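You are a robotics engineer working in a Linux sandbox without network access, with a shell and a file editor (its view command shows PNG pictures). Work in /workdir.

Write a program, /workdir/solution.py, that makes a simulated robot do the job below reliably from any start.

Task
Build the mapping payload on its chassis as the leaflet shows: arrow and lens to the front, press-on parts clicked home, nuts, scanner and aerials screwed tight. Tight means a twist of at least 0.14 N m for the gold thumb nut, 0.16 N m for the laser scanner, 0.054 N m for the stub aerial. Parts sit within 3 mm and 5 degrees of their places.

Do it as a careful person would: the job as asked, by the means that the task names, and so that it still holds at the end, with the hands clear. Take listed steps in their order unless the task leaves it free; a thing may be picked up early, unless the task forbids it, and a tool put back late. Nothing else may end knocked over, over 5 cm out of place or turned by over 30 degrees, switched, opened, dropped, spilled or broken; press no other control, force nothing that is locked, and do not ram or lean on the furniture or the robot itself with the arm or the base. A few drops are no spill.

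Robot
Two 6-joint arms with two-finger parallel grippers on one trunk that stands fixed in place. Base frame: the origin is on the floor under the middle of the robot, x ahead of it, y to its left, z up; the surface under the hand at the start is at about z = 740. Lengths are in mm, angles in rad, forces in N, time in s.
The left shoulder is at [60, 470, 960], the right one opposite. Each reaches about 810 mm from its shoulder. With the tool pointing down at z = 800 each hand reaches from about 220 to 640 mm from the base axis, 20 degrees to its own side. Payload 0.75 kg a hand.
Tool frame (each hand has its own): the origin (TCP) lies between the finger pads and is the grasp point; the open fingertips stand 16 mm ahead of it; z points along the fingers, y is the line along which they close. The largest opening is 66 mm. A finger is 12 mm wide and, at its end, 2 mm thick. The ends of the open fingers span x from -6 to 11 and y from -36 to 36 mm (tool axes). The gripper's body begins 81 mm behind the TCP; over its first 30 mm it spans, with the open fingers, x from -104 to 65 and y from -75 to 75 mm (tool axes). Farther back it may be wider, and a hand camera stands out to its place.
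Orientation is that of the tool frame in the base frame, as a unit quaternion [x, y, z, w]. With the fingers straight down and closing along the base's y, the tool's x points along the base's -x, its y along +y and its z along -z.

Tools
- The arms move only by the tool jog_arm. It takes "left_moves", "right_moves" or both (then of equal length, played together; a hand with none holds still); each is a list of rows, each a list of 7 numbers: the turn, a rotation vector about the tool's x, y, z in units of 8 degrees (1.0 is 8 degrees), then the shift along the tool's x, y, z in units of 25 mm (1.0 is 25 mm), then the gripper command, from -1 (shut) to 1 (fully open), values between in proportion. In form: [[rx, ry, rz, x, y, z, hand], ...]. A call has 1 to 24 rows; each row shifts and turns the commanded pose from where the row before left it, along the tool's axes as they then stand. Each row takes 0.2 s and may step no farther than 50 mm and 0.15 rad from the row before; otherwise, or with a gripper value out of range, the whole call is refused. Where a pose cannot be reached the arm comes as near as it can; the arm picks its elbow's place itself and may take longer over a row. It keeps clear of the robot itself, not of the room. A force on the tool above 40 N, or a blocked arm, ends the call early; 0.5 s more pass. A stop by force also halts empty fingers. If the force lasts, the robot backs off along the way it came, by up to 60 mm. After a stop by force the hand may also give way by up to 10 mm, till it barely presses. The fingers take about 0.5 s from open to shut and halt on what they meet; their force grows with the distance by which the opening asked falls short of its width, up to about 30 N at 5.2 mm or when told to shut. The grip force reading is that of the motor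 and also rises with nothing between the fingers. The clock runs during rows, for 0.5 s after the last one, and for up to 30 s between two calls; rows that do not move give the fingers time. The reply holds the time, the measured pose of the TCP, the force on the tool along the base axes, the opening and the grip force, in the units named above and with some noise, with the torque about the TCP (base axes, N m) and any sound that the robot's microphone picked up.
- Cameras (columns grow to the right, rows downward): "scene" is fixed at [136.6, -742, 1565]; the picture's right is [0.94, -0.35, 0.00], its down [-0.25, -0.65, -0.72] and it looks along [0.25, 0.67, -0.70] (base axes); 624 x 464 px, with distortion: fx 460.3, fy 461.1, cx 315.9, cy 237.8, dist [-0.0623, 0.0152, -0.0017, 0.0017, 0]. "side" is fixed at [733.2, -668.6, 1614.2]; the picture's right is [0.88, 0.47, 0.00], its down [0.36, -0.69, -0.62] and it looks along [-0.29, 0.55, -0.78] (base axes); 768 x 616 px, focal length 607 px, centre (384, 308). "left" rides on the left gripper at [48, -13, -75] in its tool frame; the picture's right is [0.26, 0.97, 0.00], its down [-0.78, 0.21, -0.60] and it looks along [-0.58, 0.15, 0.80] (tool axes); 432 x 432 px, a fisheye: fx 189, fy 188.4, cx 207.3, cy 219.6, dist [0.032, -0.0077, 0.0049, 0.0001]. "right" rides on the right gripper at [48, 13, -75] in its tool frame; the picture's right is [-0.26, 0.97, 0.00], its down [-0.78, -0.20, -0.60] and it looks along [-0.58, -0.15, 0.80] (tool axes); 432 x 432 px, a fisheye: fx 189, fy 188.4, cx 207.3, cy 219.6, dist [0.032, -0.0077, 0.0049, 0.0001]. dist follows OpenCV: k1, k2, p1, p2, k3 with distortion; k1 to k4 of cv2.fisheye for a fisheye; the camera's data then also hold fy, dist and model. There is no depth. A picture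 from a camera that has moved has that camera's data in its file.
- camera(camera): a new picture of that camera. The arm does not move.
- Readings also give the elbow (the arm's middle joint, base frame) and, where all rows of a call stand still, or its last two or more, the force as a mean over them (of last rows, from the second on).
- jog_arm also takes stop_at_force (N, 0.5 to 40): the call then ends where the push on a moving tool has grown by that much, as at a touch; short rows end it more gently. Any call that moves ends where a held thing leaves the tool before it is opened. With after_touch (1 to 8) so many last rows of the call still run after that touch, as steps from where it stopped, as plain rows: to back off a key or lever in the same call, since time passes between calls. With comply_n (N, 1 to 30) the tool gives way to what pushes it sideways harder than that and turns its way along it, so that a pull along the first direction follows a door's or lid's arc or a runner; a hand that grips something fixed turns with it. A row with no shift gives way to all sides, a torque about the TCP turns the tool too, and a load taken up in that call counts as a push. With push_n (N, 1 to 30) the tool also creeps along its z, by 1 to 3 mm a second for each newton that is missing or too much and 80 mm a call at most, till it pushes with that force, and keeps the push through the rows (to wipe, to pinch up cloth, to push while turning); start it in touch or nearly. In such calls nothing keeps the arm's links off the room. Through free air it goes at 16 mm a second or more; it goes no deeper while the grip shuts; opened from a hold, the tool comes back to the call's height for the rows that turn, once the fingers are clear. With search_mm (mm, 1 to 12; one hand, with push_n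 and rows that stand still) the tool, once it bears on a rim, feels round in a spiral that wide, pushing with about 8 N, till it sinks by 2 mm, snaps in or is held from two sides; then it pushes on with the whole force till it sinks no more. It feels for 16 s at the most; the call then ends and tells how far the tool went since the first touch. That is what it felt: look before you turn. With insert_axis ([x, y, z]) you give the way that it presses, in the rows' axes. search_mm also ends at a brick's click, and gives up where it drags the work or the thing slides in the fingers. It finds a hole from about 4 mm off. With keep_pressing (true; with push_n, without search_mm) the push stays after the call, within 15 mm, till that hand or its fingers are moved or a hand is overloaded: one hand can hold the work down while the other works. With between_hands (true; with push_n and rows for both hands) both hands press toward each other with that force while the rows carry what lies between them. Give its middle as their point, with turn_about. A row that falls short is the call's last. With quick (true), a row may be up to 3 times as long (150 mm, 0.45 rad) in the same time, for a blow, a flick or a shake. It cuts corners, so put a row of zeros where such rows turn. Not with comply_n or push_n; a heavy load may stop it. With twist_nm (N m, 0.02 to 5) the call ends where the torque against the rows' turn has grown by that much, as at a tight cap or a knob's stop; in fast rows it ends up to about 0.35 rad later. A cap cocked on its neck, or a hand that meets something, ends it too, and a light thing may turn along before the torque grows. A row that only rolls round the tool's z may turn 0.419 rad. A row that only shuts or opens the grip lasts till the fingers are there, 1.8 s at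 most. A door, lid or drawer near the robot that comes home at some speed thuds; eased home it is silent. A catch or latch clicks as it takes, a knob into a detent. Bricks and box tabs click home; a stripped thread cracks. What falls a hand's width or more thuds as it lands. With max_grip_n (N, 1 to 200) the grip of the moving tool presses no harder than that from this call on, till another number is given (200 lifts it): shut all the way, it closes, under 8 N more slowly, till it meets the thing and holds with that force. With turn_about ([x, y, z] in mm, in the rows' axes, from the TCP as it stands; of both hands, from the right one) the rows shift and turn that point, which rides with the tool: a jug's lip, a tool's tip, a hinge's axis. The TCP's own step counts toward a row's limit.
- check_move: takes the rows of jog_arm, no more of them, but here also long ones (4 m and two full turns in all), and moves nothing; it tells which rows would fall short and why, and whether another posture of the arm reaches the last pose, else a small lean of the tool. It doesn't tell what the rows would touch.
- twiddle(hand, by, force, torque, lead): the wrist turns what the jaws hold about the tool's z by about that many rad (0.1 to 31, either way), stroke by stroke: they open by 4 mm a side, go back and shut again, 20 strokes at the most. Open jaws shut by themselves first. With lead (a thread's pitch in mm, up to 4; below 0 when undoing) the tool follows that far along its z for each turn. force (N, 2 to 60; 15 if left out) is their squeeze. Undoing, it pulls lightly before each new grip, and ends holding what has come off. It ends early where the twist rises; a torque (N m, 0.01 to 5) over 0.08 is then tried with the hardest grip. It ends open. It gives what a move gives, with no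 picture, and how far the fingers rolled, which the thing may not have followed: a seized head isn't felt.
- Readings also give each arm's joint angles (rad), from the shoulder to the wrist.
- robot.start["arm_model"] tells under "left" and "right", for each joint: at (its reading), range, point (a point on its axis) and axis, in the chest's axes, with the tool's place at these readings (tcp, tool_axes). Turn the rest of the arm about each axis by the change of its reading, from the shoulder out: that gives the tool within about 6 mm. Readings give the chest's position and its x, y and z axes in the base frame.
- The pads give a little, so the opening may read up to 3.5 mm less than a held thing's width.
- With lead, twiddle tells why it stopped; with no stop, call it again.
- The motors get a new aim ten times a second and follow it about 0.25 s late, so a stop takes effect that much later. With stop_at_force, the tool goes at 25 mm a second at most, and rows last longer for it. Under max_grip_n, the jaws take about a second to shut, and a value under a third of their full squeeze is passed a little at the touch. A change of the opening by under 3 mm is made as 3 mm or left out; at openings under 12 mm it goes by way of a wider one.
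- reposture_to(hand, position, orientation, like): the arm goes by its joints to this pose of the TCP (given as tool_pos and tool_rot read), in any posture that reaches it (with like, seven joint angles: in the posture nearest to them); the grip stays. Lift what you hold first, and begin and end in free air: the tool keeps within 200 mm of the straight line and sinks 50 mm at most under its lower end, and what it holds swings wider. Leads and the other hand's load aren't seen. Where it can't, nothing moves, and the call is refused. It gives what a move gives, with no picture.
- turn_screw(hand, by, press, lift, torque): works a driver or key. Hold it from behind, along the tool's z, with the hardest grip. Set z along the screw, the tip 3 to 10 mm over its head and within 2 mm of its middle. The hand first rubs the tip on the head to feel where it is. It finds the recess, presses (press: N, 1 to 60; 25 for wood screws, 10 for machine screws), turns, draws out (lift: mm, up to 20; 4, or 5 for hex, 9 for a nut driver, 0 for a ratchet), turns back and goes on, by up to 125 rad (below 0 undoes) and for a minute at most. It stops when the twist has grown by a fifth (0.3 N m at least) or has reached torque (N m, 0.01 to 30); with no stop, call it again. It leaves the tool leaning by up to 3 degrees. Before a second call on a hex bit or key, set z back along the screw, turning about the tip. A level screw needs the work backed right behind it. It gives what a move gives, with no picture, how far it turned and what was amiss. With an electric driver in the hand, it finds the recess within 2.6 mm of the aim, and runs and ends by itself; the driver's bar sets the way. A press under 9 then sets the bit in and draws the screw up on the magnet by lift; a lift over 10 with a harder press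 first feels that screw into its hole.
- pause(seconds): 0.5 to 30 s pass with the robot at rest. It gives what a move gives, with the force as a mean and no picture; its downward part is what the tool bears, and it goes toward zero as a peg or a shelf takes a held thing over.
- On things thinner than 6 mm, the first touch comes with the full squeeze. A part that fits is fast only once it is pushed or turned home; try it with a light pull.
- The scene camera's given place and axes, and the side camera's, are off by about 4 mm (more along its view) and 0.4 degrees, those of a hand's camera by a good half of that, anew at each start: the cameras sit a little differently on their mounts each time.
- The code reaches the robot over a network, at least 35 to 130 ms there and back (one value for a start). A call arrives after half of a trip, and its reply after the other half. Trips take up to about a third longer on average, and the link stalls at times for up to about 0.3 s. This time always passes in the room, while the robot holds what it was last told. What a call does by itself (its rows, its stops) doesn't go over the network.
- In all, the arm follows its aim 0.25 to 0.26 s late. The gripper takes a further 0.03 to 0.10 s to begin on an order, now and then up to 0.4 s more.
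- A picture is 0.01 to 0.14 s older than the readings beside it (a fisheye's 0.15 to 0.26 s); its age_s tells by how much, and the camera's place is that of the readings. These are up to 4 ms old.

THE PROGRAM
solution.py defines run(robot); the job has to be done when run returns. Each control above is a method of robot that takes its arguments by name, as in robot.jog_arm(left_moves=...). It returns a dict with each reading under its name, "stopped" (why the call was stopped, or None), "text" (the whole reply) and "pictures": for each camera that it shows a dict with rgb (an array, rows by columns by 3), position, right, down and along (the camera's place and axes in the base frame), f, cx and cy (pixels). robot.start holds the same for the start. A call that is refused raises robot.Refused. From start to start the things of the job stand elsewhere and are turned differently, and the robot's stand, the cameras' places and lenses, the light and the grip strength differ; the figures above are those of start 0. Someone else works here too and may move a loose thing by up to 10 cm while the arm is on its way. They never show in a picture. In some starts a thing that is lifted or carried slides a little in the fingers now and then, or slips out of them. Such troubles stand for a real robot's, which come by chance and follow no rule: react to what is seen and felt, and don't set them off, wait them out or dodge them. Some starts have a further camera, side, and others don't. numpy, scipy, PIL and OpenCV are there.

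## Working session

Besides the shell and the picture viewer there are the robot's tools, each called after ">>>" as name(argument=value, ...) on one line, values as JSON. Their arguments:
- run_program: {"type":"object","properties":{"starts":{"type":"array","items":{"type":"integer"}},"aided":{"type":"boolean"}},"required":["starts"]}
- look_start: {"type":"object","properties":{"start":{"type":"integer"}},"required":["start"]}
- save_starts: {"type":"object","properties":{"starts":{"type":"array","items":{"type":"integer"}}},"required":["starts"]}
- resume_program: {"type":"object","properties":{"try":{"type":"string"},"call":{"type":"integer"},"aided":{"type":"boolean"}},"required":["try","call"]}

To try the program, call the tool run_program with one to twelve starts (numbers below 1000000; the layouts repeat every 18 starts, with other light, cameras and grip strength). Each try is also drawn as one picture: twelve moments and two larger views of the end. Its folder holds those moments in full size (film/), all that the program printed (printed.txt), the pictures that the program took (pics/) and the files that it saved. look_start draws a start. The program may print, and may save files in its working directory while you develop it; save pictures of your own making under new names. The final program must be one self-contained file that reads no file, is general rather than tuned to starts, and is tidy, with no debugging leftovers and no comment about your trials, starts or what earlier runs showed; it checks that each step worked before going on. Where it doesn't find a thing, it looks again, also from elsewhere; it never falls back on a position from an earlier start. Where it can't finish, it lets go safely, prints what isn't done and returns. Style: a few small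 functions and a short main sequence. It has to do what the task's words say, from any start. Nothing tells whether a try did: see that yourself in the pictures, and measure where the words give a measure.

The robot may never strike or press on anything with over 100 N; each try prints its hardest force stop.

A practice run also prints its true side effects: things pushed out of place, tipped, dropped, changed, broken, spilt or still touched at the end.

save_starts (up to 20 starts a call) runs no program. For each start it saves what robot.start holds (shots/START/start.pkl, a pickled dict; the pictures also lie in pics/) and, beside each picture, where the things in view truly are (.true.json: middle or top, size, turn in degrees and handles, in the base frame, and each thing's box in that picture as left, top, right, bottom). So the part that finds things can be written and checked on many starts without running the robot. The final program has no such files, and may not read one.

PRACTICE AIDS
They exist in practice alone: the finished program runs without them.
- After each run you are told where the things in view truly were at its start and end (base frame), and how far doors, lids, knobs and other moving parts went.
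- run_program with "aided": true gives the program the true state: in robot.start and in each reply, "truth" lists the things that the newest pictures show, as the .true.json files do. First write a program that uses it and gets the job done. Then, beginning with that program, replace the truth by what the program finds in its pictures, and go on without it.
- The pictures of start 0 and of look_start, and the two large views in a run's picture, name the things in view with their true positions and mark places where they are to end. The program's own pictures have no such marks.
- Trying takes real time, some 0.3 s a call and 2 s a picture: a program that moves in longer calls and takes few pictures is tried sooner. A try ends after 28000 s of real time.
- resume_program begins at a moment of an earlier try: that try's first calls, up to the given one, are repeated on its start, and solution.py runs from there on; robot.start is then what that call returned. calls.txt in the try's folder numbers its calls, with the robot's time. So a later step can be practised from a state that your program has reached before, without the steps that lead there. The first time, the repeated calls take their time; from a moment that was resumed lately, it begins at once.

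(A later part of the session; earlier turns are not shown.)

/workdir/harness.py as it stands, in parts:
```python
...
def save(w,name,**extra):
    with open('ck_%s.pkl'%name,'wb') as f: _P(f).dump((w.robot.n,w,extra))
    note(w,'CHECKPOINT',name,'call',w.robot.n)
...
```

View /workdir/v/e5.png

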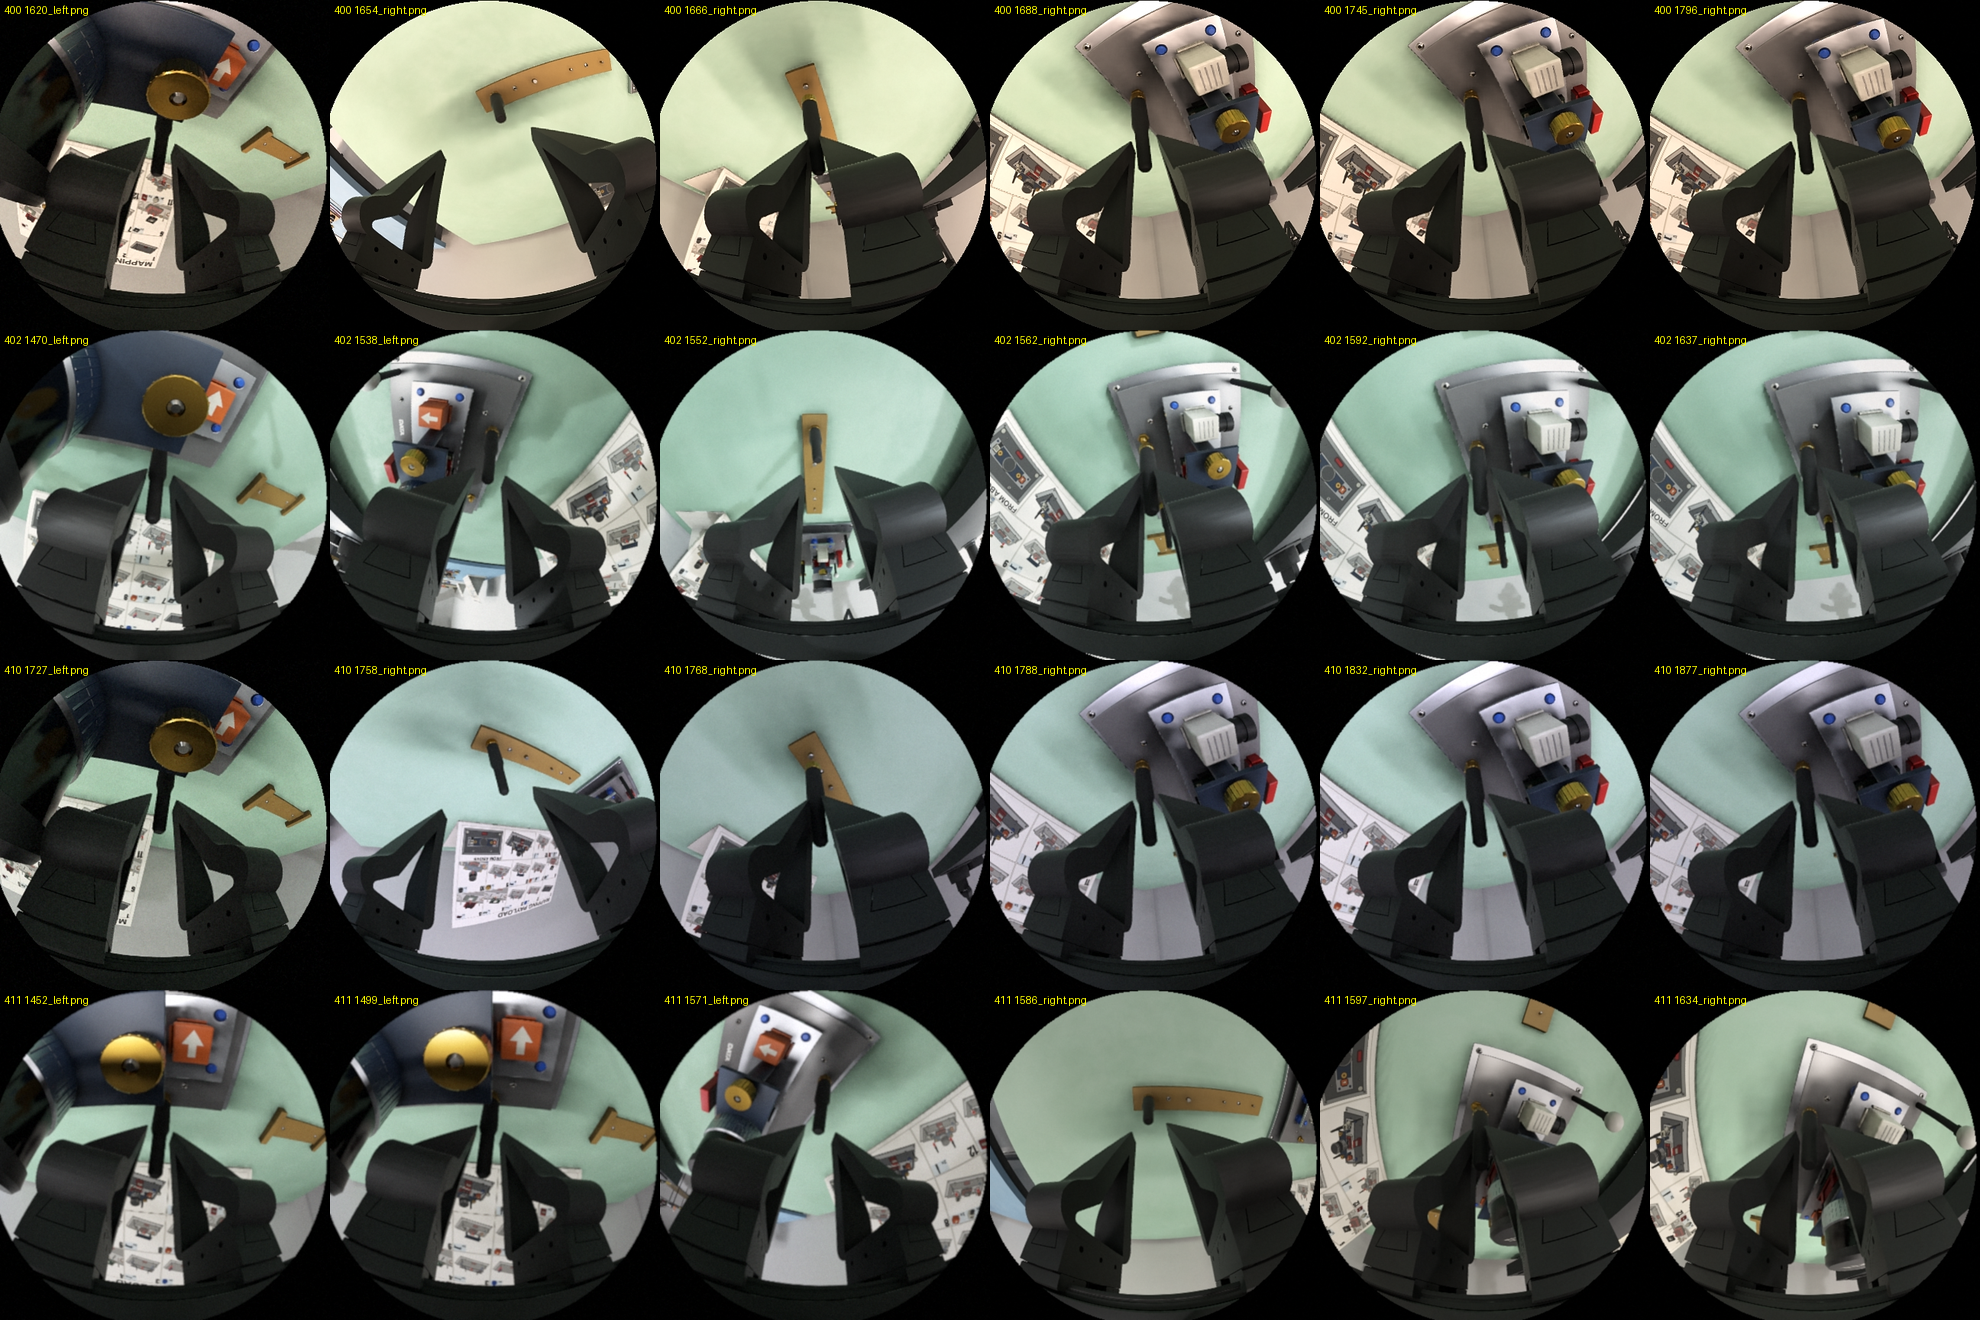

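```bash
cd /workdir && python3 - <<'E'
import glob,os
from PIL import Image,ImageDraw
W=220
rows=(400,410,411)
out=Image.new('RGB',(W*9,W*2*len(rows)))
for r,s in enumerate(rows):
    ps=sorted([p for p in glob.glob(f'runs/051_start{s}/pics/*.png') if 'left' in p or 'right' in p],key=lambda p:int(os.path.basename(p).split('_')[0]))
    for c,k in enumerate(range(-66,-30,2)):
        im=Image.open(ps[k]).convert('RGB').resize((W,W),Image.LANCZOS)
        ImageDraw.Draw(im).text((4,4),f'{s} '+os.path.basename(ps[k]),fill='yellow')
        out.paste(im,(c%9*W,(2*r+c//9)*W))
out.save('v/e6.png')
E
```

```text
(no output)
```

View /workdir/v/e6.png

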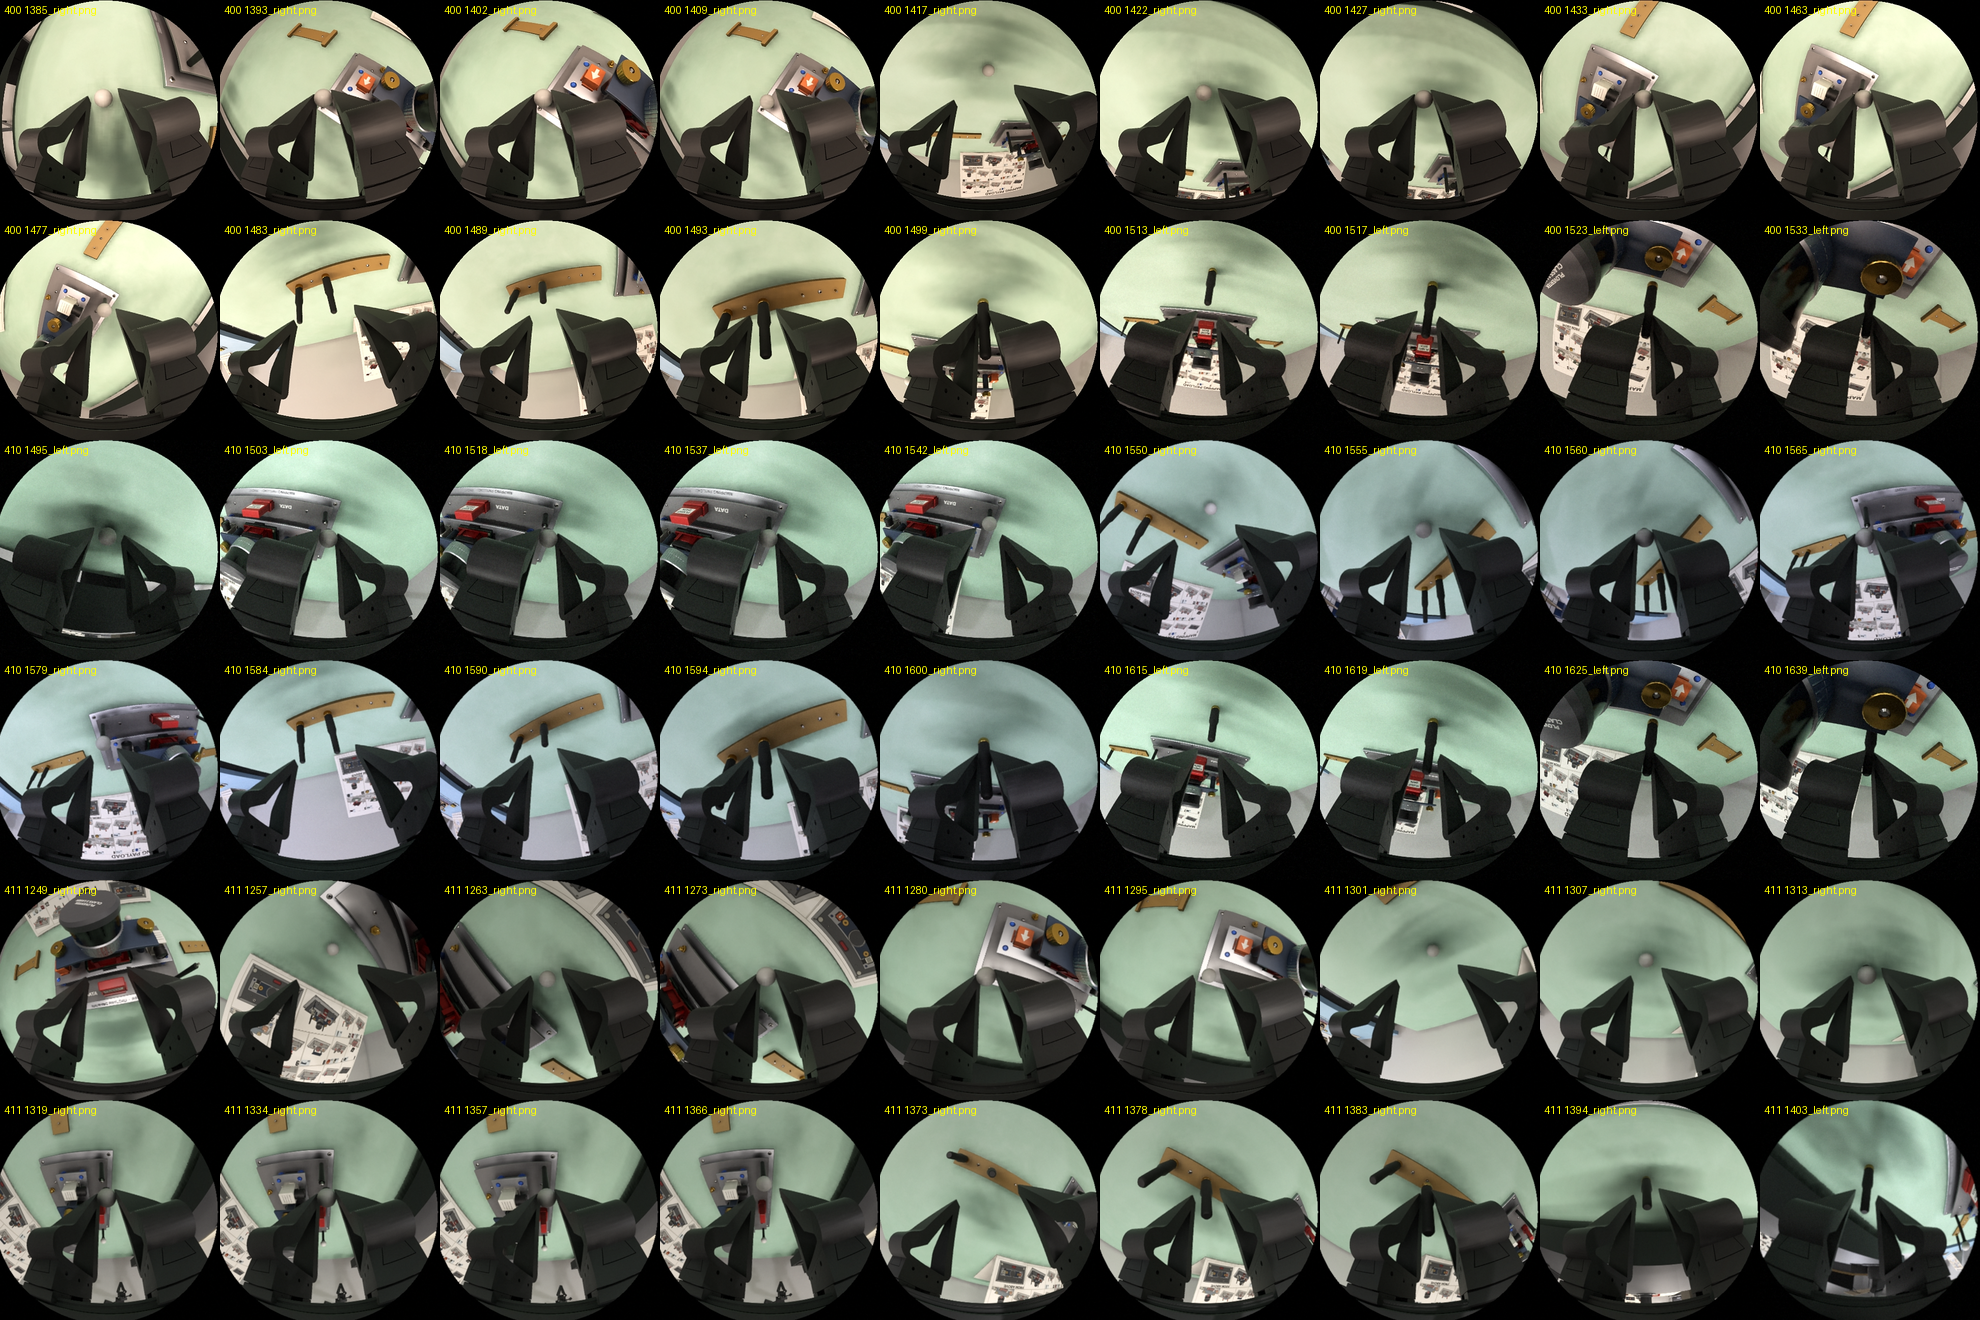

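```bash
cd /workdir
cat runs/045_start212/printed.txt | head -20; cat src/g_plan.py
```

```text
Setback: there is no way to grip the damper.
Setback: there is no way to grip the damper.
Setback: there is no way to grip the damper.
Setback: there is no way to grip the damper.
Setback: there is no way to grip the damper.
Setback: there is no way to grip the damper.
Setback: there is no way to grip the damper.
Setback: there is no way to grip the damper.
Setback: there is no way to grip the damper.
Setback: there is no way to grip the damper.
Setback: there is no way to grip the damper.
Setback: there is no way to grip the damper.
Setback: there is no way to grip the damper.
Setback: there is no way to grip the damper.
Setback: there is no way to grip the damper.
Setback: there is no way to grip the damper.
Setback: there is no way to grip the damper.
Setback: there is no way to grip the damper.
Not built in: damper, deck, board, heat sink, fan, camera, motion sensor, bridge, nut, nut, scanner, drive, marker, marker, aerial, aerial.
# ----------------------------------------------------------------------------
# Planning: which arm takes a part, by which grip, and by way of which spots
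# ----------------------------------------------------------------------------

Grip = collections.namedtuple("Grip", "pose width cost")
Hold = collections.namedtuple("Hold", "hand grip part stroke", defaults=[0])
Leg = collections.namedtuple("Leg", "cost take put last")
NO_LEG = Leg(np.inf, None, None, False)
DOWN = turn("y", 180)
REGRIP = 3.0
DRAWN_IN = collections.defaultdict(float, damper=2.0)  # How far the closing fingers draw a soft part in.


def grips(spot, width, azimuths, floor=None, inset=4.5, most=55, cost=0.0):
    """Grips on a spot of a part, closing along y turned by each azimuth, leaning by up to most degrees.

    The fingertips go inset beyond the spot or, given a floor, down to that height on the part."""
    out = []
    for azimuth, lean in itertools.product(azimuths, range(-most, most + 1, 5)):
        sine, cosine = abs(np.sin(np.radians(lean))), np.cos(np.radians(lean))
        depth = inset if floor is None else (spot[2] - floor - 5 * sine) / cosine
        out.append(Grip(shift(*spot) @ turn("z", azimuth) @ turn("y", lean) @ DOWN @ shift(*(depth * UP - TIP)), width, cost))
    return out


ALONG_X, ALONG_Y, ALL_ROUND = (90, 270), (0, 180), range(0, 360, 10)
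GRIPS = {
    "damper": [g._replace(cost=3.0 * (g.pose[2, 0] > -0.3)) for g in grips((0, 0, 8), 16, [0], inset=5.5, most=135)],
    "deck": [g for y in (0, 15, -15, 30, -30) for g in grips((0, y, 2.5), 58, ALONG_X, floor=0.5, cost=abs(y) / 30)],
    "board": [g for y in (0, 18, -18, 25, -25) for g in grips((0, y, 4), 45, ALONG_X, floor=1.0, cost=abs(y) / 30)],
    "heat sink": grips((0, 0, 10), 42, ALONG_X + ALONG_Y, floor=4),
    "fan": grips((0, 0, 6), 40, [0], floor=1.5),
    "motion sensor": grips((0, 0, 13), 22, ALONG_X, floor=7) + grips((0, 0, 13), 20, ALONG_Y, floor=7),
    "camera": grips((0, 0, 20), 22, ALONG_Y, floor=13) + grips((-8.2, 0, 18), 40.4, ALONG_X, most=135, cost=0.3),
    "bridge": [g for y in (0, 15, -15, 30, -30) for g in grips((0, y, 44), 48, ALONG_X, inset=4, cost=abs(y) / 30)],
    "nut": grips((0, 0, 9), 20, [0], floor=4.5),
    "scanner": grips((0, 0, 45), 56, [0], inset=5),
    "marker": grips((0, 0, 12), 18, [0]),
    "drive": [g for x, z in ((-1.5, 28), (-1.5, 35), (1.5, 32)) for g in grips((x, 0, z), 34, ALONG_Y, inset=4, most=135, cost=0.3 * (x > 0))]
    + grips((0, 0, 35), 12, ALONG_X),
    "aerial": [g for z, width in ((32, 13.5), (48, 10), (58, 9.4), (68, 8.8)) for g in grips((0, 0, z), width, [0], most=60, cost=(z - 32) / 14)]
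    + grips((0, 0, 28), 13.5, [0], inset=2.8, most=60, cost=3),
}


def rough_grips(thing):
    """Grips from any side that are good enough to bring a part to a better spot."""
    if thing.kind == "deck":
        return [g for y in DECK_STUDS for azimuth in ALL_ROUND
                for g in grips((0, y, 28), 4.6, [azimuth], inset=12, most=55 if thing.pose[2, 2] > 0.7 else 100,
                               cost=3 * np.sin(np.radians(azimuth)) ** 2)]
    if thing.kind == "bridge":
        legs = [g for y in DECK_STUDS for z in (8, 15) for g in grips((0, y, z), 14.3, ALONG_Y, most=175, cost=4 + 3 * thing.pose[2, 2])]
        return grips((0, 0, 50), 9.4, ALL_ROUND, floor=46.5) + clear_of(legs, thing.shape.skin[thing.shape.skin[:, 2] > 42], 6, 1)
    out, azimuths = [], np.array(ALL_ROUND) + heading(thing.pose[:3, np.abs(thing.pose[2, :3]).argmin()])
    outlines = np.array([carry(turn("z", -azimuth) @ thing.pose, thing.shape.points) for azimuth in azimuths])
    widths = np.ptp(outlines[..., 1], axis=1)
    askew = widths - np.min([np.roll(widths, k) for k in range(-4, 5)], axis=0)
    for azimuth, low, high, excess in zip(azimuths, outlines.min(1), outlines.max(1), askew):
        floors = {low[2] + 1.5: 0, high[2] - 7: 0.4, high[2] - 5: 1.5}
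        if thing.kind in ("damper", "marker"):
            for inset, cost in ((6, 0), (3, 30)):
                out += grips(carry(turn("z", azimuth), (low + high) / 2), high[1] - low[1], [azimuth], inset=inset, cost=cost + excess / 4)
            continue
        for floor, offset in itertools.product(floors, (0, 0.2, -0.2)) if high[1] - low[1] < 57 else ():
            spot = np.r_[(low + high)[:2] / 2, floor + 3] + [offset * (high[0] - low[0]), 0, 0]
            out += grips(carry(turn("z", azimuth), spot), high[1] - low[1], [azimuth], floor, cost=3 * abs(offset) + floors[floor] + excess / 4)
    return [grip._replace(pose=inverse(thing.pose) @ grip.pose) for grip in out]


def variants(kind):
    period = SYMMETRY.get(kind, 360) or 15
    return np.array([turn("z", angle) for angle in range(0, 360, period)])


class Field:
    """A shape's distances on a grid, to look many points up at once."""

    def __init__(self, shape, step):
        self.low, self.step = (shape.low - 12).astype(np.float32), step
        xs, ys, zs = (np.arange(a, b + 12, step) for a, b in zip(self.low, shape.high))
        plane = np.stack(np.meshgrid(0, ys, zs, indexing="ij"), -1).reshape(-1, 3)
        self.values = np.array([shape.distance(plane + [x, 0, 0]).reshape(len(ys), -1) for x in xs], np.float32)

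    def __call__(self, points):
        cells = ((points - self.low) / self.step + 0.5).astype(np.int16).clip(0, np.array(self.values.shape, np.int16) - 1)
        return self.values[cells[..., 0], cells[..., 1], cells[..., 2]]


@functools.lru_cache(None)
def hand_fields():
    solids = hand_shape("right", 0).solids
    return Field(Shape(solids[0:4:2]), 1.0), Field(Shape(solids[4:]), 3.0)


def room(side, tools, gaps, points):
    """How near the hand comes to any of the points, for each tool pose and opening."""
    finger, body = hand_fields()
    found = np.full(len(tools), 12.0)
    for first in range(0, len(tools) * (len(points) > 0), 64):
        some = slice(first, first + 64)
        local = (points - tools[some, None, :3, 3]).astype(np.float32) @ tools[some, :3, :3].astype(np.float32)
        local[..., 1] *= 1 if side == "right" else -1
        found[some] = body(local).min(1) - 3
        local[..., 1] = np.abs(local[..., 1]) - gaps[some, None] / 2
        found[some] = np.minimum(found[some], finger(local).min(1))
    return found


def corners(side, tools, gaps):
    """The corners of a hand for each tool pose and opening, and which of them are on the fingers."""
    shut, ajar = hand_shape(side, 0).points, hand_shape(side, 1).points
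    return (shut + gaps[:, None, None] * (ajar - shut)) @ tools[:, :3, :3].swapaxes(1, 2) + tools[:, None, :3, 3], shut[:, 2] > -60


def above_table(side, tools, gaps):
    """How far the fingertips stay above the table, and the rest of the hand off the table and the robot's body."""
    points, fingers = corners(side, tools, gaps)
    x, _, z = np.moveaxis(points, -1, 0)
    off_body = np.maximum(x - 195, z - 850 - 300 * (np.abs(tools[:, 1, 3:]) > 330))
    return z[:, fingers].min(1) - TABLE_Z, np.minimum(np.where(fingers, np.inf, z - TABLE_Z), off_body + 3).min(1)


def headroom(side, tools, gaps, relief):
    """How far the corners of a hand stay above the broad faces of a relief."""
    points, fingers = corners(side, tools, gaps)
    return (points[..., 2] - relief(points) - 3 * ~fingers).min(1)


def relief_of(world, near, but):
    """Looks up the tops of what stands about a spot, less 2 mm all round."""
    scene = [(thing.shape, thing.pose) for thing in world.known if thing is not but and not thing.holder]
    tops = from_above(scene, near + lattice(200, 161))[0].reshape(161, 161)
    tops = np.pad(cv2.erode(np.where(tops > TABLE_Z, tops, 0), np.ones((3, 3))), 1)
    return lambda points: tops[tuple(np.moveaxis(((points - near)[..., :2] / 2.5 + 81.5).astype(int).clip(0, 162), -1, 0))]


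def obstacles(world, near, but, reach=230):
    """Points on all that stands about a spot, the nearest closest together."""
    points = np.vstack([carry(t.pose, t.shape.skin) for t in world.known if t is not but and not t.holder])
    away = norm((points - near)[:, :2])
    points, away = points[away < reach], away[away < reach]
    cells = np.c_[away < 55, (points / np.where(away < 55, 2.0, 6.0)[:, None]).round()]
    return points[np.unique(cells, axis=0, return_index=True)[1]]


def strain(hand, tools, caution):
    """The cost of tool poses to the arm: infinite out of reach, high at a limit, when stretched or when leaning far."""
    joints = solve(hand.side, tools) - hand.errors[OFFSETS]
    lean, spare = np.arccos(np.clip(-tools[..., 2, 2], -1, 1)), leeway(joints).clip(-1)
    straight = 9 * np.exp((LOWEST[2] - joints[..., 2]) / 0.09)
    return np.where(spare > -0.05, 0.6 * lean ** 2 + 1.2 * np.exp(-spare / caution) + straight + (4 - 100 * spare) * (spare < 0), np.inf)


def clear_of(some, points, slack, least):
    """Those of some grips that keep clear of points on the part itself."""
    poses, widths, _ = (np.array(column) for column in zip(*some))
    return list(itertools.compress(some, np.minimum(*(room(side, poses, widths + slack, points) for side in SHOULDER)) > least))


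@functools.lru_cache(None)
def firm_grips(kind):
    return clear_of(GRIPS[kind], SHAPES[kind].skin, 6, 1)


class Station:
    """A pose of a part, with the cost of holding it there for each arm and grip; after setbacks, other grips get a chance."""

    caution = 0.15

    def __init__(self, world, thing, pose, slack=14, rough=None):
        self.world, self.thing, self.pose, self.checked = world, thing, pose, False
        self.grips = rough or firm_grips(thing.kind)
        self.parts = pose[None] if rough else pose @ variants(thing.kind)
        poses, widths, costs = (np.array(column) for column in zip(*self.grips))
        self.tools = (self.parts[:, None] @ poses).reshape(-1, 4, 4)
        self.gaps = np.tile(np.minimum(widths + slack, 66), len(self.parts))
        self.each = np.full((2, len(self.tools)), np.inf)
        for each, hand in zip(self.each, world.hands):
            free = np.flatnonzero((self.tools[:, 2, 2] < -0.4) & (norm(self.tools[:, :3, 3] - HAND * self.tools[:, :3, 2] - SHOULDER[hand.side]) < 606))
            if len(free):
                tips, body = above_table(hand.side, self.tools[free], self.gaps[free])
                near = np.where((tips > 0.2 - DRAWN_IN[thing.kind] / 2) & (body > 3), np.exp(-(body.clip(3) - 3) / 5), np.inf)
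                each[free] = strain(hand, self.tools[free], self.caution) + near + costs[free % len(costs)] / 2
        self.each += 0.5 * thing.setbacks * world.whims.random(self.each.shape)

    @property
    def cost(self):
        return self.each.reshape(2, len(self.parts), -1).min(1)

    def check(self):
        """Adds what it costs to come near other things."""
        middle = carry(self.pose, self.thing.shape.centre)
        points, relief = obstacles(self.world, middle, self.thing), relief_of(self.world, middle, self.thing)
        for costs, hand in zip(self.each, self.world.hands):
            free = np.isfinite(costs)
            poses = hand.side, self.tools[free], self.gaps[free]
            left = np.minimum(room(*poses, points), headroom(*poses, relief))
            costs[free] += np.where(left > -1.2, 3 * np.exp(-left / 2.5) + 8 * (left < 0.4), np.inf)
        self.checked = True
        return self

    def hold(self, arm, grip):
        variant = self.each[arm].reshape(len(self.parts), -1)[:, grip].argmin()
        return Hold(self.world.hands[arm], self.grips[grip], self.parts[variant])


class Turning(Station):
    """The seat of a threaded part: a grip is the better there, the longer the clockwise stroke that it allows."""

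    caution = 0.3

    def check(self):
        each = super().check().each.reshape(2, len(self.parts), -1)
        joints = np.array([solve(side, self.tools) for side in SHOULDER]).reshape(*each.shape, 6)
        steps = np.abs(joints - np.roll(joints, 1, axis=1))
        each += np.where(steps.max(-1) < 0.75, steps @ [8, 8, 4, 3, 3, 0], np.inf)
        strokes = np.arange(2, 17)
        worst = np.maximum.accumulate([np.roll(each, k, axis=1) for k in range(17)])[strokes]
        totals = worst + 16 / strokes[:, None, None, None]
        self.each, self.strokes = totals.min(0).reshape(2, -1), 15 * strokes[totals.argmin(0)]
        return self

    def hold(self, arm, grip):
        variant = self.each[arm].reshape(len(self.parts), -1)[:, grip].argmin()
        return super().hold(arm, grip)._replace(stroke=self.strokes[arm, variant, grip])


def on_table(world, points, margin):
    low, high = world.table
    return ((points[..., :2] > np.add(low, margin)) & (points[..., :2] < np.subtract(high, margin))).all(-1)


def free_spots(world, thing):
    """A few open spots of the table: good for the left arm, for the right one, and for both."""
    spots = np.array(list(itertools.product(range(240, 601, 20), range(-440, 441, 20))), float)
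    spots = spots[on_table(world, spots, 25 + thing.shape.radius / 2)]
    points = obstacles(world, np.zeros(3), thing, np.inf)
    tree = cKDTree(points[:, :2])
    size = np.sort(thing.shape.high - thing.shape.low)[1] / 2
    opening = np.minimum(tree.query(spots)[0] - size, 110)
    misses = [np.abs(norm(spots - shoulder[:2]) - 450) for shoulder in SHOULDER.values()]
    chosen = []
    for miss in (np.maximum(*misses), *misses):
        score = np.where(opening > 18, opening - 0.7 * miss, -np.inf)
        for _ in range(3):
            for spot in chosen:
                score[norm(spots - spot) < 55] = -np.inf
            if np.isfinite(score.max()):
                chosen.append(spots[score.argmax()])
    return chosen, points


def rests(world, thing, tilted=None):
    """Poses on open spots of the table, where the part can be put down: upright or as it lies, or else tilted as given."""
    spots, points = free_spots(world, thing)
    ways = [turn("z", yaw) for yaw in range(0, SYMMETRY.get(thing.kind, 360) or 1, 30)] if tilted is None else []
    if tilted is not None or thing.pose[2, 2] < 0.7:
        pose = thing.pose if tilted is None else tilted
        lying = shift(*-carry(pose, thing.shape.centre)[:2], -carry(pose, thing.shape.points)[:, 2].min()) @ pose
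        ways += [turn("z", yaw) @ lying for yaw in range(0, 360, 30)]
    poses = [shift(*spot, TABLE_Z) @ way for spot, way in itertools.product(spots, ways)]
    low, high = thing.shape.low - 14, thing.shape.high + 14
    return [pose for pose in poses for local in [carry(inverse(pose), points)]
            if not ((local > low) & (local < high)).all(1).any() and on_table(world, carry(pose, thing.shape.points), 12).all()]


def lowest(costs):
    return np.unravel_index(costs.argmin(), costs.shape)


def onward(stations, goal):
    """For each station: the cost from there to the goal, with a further regrip at most, and the stations that this leans on."""
    costs = np.array([station.cost for station in stations])
    direct = (costs + goal.cost).min((1, 2))
    second = costs + direct[:, None, None] + REGRIP
    by_second = (costs + second.min(0)).reshape(len(costs), -1)
    helpers = second.argmin(0).ravel()[by_second.argmin(1)]
    leaning = [[station, stations[k]] if far < near else [station] for station, k, far, near in zip(stations, helpers, by_second.min(1), direct)]
    return np.minimum(direct, by_second.min(1)), leaning


def first_leg(start, puts, stations, goal, limit):
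    """The cheapest way to take the part and put it on one of the stations, if it costs less than limit in all."""
    while True:
        costs, leaning = onward(stations, goal)
        totals = start.cost + np.array([put.cost for put in puts]) + costs[:, None, None] + REGRIP
        index, arm, grip = lowest(totals)
        unchecked = [station for station in [puts[index], *leaning[index]] if not station.checked]
        if totals.min() >= limit:
            return None
        if not unchecked:
            return Leg(totals.min(), start.hold(arm, grip), puts[index].hold(arm, grip), False)
        unchecked[0].check()


def plan(world, thing, goal, direct=True):
    """The first leg of the cheapest way of a part to its seat; unless it may be direct, that leg ends on the table."""
    start = Station(world, thing, thing.pose).check()
    best = lowest(start.cost + goal.cost)
    leg = Leg((start.cost + goal.cost)[best] if direct else np.inf, start.hold(*best), goal.hold(*best), True)
    stations = [Station(world, thing, pose) for pose in rests(world, thing)] if leg.cost > REGRIP + goal.cost.min() + 0.5 else []
    if stations:
        leg = first_leg(start, stations, stations, goal, leg.cost) or leg
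    rough = rough_grips(thing) if stations and start.cost.min() > 2.5 else []
    if rough:
        costs = Station(world, thing, thing.pose, 9, rough).check().cost.min(0)
        rough = [rough[k] for k in np.argsort(costs)[:12]]
        alike = [s for s in stations if s.pose[2, :3] @ thing.pose[2, :3] > 0.85]
        puts = [Station(world, thing, s.pose, 12, rough) for s in stations]
        for put, station in zip(puts, stations):
            put.each += 1.5 if station in alike else np.inf
        leg = first_leg(Station(world, thing, thing.pose, 9, rough).check(), puts, stations, goal, leg.cost) or leg
    return leg


def righting(world, thing):
    """A leg that turns a fallen part as far towards upright as one grip allows; let go there, it may tip the rest of the way."""
    start, offers = Station(world, thing, thing.pose, 9, rough_grips(thing)).check(), []
    tools = np.array([shift(450) @ turn("y", lean) @ DOWN for lean in np.arange(-60, 61, 2.5)])
    for k in np.flatnonzero(np.isfinite(start.cost.min(0))):
        parts = tools @ inverse(start.grips[k].pose)
        tools[:, 2, 3] += TABLE_Z - (parts[:, 2, :3] @ thing.shape.points.T + parts[:, 2, 3:]).min(1)
        tips, body = above_table("left", tools, np.full(len(tools), min(start.grips[k].width + 12, 66)))
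        tilts, heights = np.arccos(parts[:, 2, 2].clip(-1, 1)), (parts[:, 2, :3] @ (thing.shape.balance - thing.shape.points).T).max(1)
        tipping_back = (np.gradient(heights) * np.gradient(tilts) < 0) & (tilts > 0.06)
        tilts = np.where((tips > 0.5) & (body > 7), tilts + tipping_back, np.inf)
        offers.append((start.cost[:, k] + 6 * tilts.min() + 3 * (tilts.min() > 0.06), k, parts[tilts.argmin()]))
    leg = NO_LEG
    for costs, k, tilted in sorted(offers, key=lambda offer: offer[0].min())[:10]:
        puts = sorted((Station(world, thing, pose, 12, [start.grips[k]]) for pose in rests(world, thing, tilted)),
                      key=lambda put: (costs + put.cost[:, 0]).min())
        for put, arm in itertools.product([put.check() for put in puts[:2]], range(2)):
            if costs[arm] + put.cost[arm, 0] < leg.cost:
                leg = Leg(costs[arm] + put.cost[arm, 0], start.hold(arm, k), put.hold(arm, 0), False)
    return leg


def poking(world, thing, over):
    """A part with the ways to set the lowest corner of the shut fingertips on its top, over a given point."""
    spot = np.r_[over[:2], from_above([(thing.shape, thing.pose)], over[None] + 0.1)[0]]
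    tips = [Grip(inverse(thing.pose) @ shift(*spot) @ turn("z", azimuth) @ turn("y", lean) @ DOWN @ shift(*-TIP + [corner, 0, 0]), 0, 0)
            for azimuth in ALL_ROUND for lean in range(-60, 61, 5) for corner in [np.clip(lean / 3, -4.6, 4.6)]]
    higher = thing.shape.skin[carry(thing.pose, thing.shape.skin)[:, 2] > spot[2] + 1]
    return Station(world, thing, thing.pose, 0, clear_of(tips, higher, 0, 2.5) or tips).check()


def dragging(world, thing):
    """The best way to draw a low part over the table: its cost, the hold and the shift. Round parts follow badly."""
    start, offers = poking(world, thing, thing.centre), [(np.inf, None, None)]
    arm, grip = lowest(start.cost)
    hold, points = start.hold(arm, grip), obstacles(world, thing.centre, thing)
    for step in ring(60, 12) if thing.centre[2] < TABLE_Z + 18 and np.isfinite(start.cost.min()) else ():
        poses = [shift(*share * step) @ thing.pose for share in (0.2, 0.45, 0.7, 1)]
        if all(thing.shape.distance(carry(inverse(pose), points)).min() > -1 and on_table(world, pose[:3, 3], 20) for pose in poses):
            cost = max(Station(world, thing, pose, 0, [hold.grip]).check().cost[arm, 0] for pose in poses)
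            cost += min(Station(world, thing, poses[-1]).check().cost.min(), 25) + 30 * (SYMMETRY.get(thing.kind) == 0)
            offers.append((cost + 0.02 * abs(norm((poses[-1][:3, 3] - SHOULDER[hold.hand.side])[:2]) - 450), hold, np.r_[step, 0]))
    return min(offers, key=lambda offer: offer[0])
```

```bash
cd /workdir && ls runs | tail -32; ls runs/045_start212; cat r6.py; cat r5.py | head -40
```

```text
045_start217
045_start219
046_start213
047_start212
048_start213
049_start306
049_start307
049_start308
049_start309
049_start310
049_start311
049_start313
049_start314
049_start317
049_start318
049_start319
049_start321
050_start107
050_start311
050_start95
051_start400
051_start401
051_start402
051_start403
051_start404
051_start405
051_start406
051_start407
051_start408
051_start409
051_start410
051_start411
calls.txt
film
film.png
pics
printed.txt
solution.py
from sv2 import *
def lean(T): return np.degrees(np.arccos(-T[2,2]))
def chain(w,x,step):
    g=(Turning if step.kind in THREADS else Station)(w,x,w.chassis.pose@seat_on_chassis(step.kind) if step.kind!='damper' else w.chassis.pose@step.seat,8).check()
    for _ in range(5):
        t=time.time(); leg=plan(w,x,g); how='plan'
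        if not np.isfinite(leg.cost) and x.pose[2,2]<0.9: leg=righting(w,x); how='right'
        if not np.isfinite(leg.cost): print('  none',time.time()-t); return
        print('  %s %.1f %s lean %.0f>%.0f tilt %.0f>%.0f at %s gripcost %.0f %.1fs'%(how,leg.cost,leg.take.hand.side,lean(leg.take.part@leg.take.grip.pose),lean(leg.put.part@leg.put.grip.pose),180-lean(x.pose),180-lean(leg.put.part),leg.put.part[:3,3],leg.take.grip.cost,time.time()-t))
        if leg.last: return
        x.place=leg.put.part
if __name__=='__main__':
    w,ex=load(R(),'runs/046_start213/ck_stock.pkl'); b=[t for t in w.things if t.kind=='bridge'][0]
    for yaw in (-17,163,60,110):
        b.place=shift(392,-268,740)@turn('z',yaw)@attitudes('bridge')[1]; print('bridge',yaw); chain(w,b,JOB[10])
    w,ex=load(R(),'runs/047_start212/ck_stock.pkl'); x=[t for t in w.things if t.kind=='damper'][0]; print(x.pose)
    chain(w,x,JOB[3])
from dev import *
def att2(kind):
    shape = SHAPES[kind]
    hull = ConvexHull(shape.points)
    normals = hull.equations[:, :3]
    a, b, c = shape.points[hull.simplices.T]
    areas = (normals @ normals.T > 0.9999) @ norm(np.cross(b - a, c - a))
    found = [LYING.get(kind, np.eye(4))]
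    for down in [-UP, *np.eye(3), *-np.eye(3)]:
        near = normals @ down > 0.85
        normal = normals[np.argmax(areas*near)] if near.any() else -found[0][2, :3]
        period = SYMMETRY.get(kind, 360)
        if all(abs(normal[2] + other[2, 2]) > 0.3 or (period and abs(normal[2]) < 0.95 and abs(wrapped(heading(normal) - heading(-other[2]), period)) > 20)
               for other in found):
            pose = np.eye(4)
            pose[:3, :3] = Rotation.align_vectors([-UP], [normal])[0].as_matrix()
            found.append(shift(z=-carry(pose, shape.points)[:, 2].min()) @ pose)
    return [shift(*-carry(pose, shape.centre)[:2]) @ pose for pose in found]
f=lambda A:' '.join('%.0f/%.0f'%(np.degrees(np.arccos(a[2,2].clip(-1,1))),heading(a[2])) for a in A)
for k in GRIPS: print(k,'|',f(attitudes(k)),'|',f(att2(k)))
```

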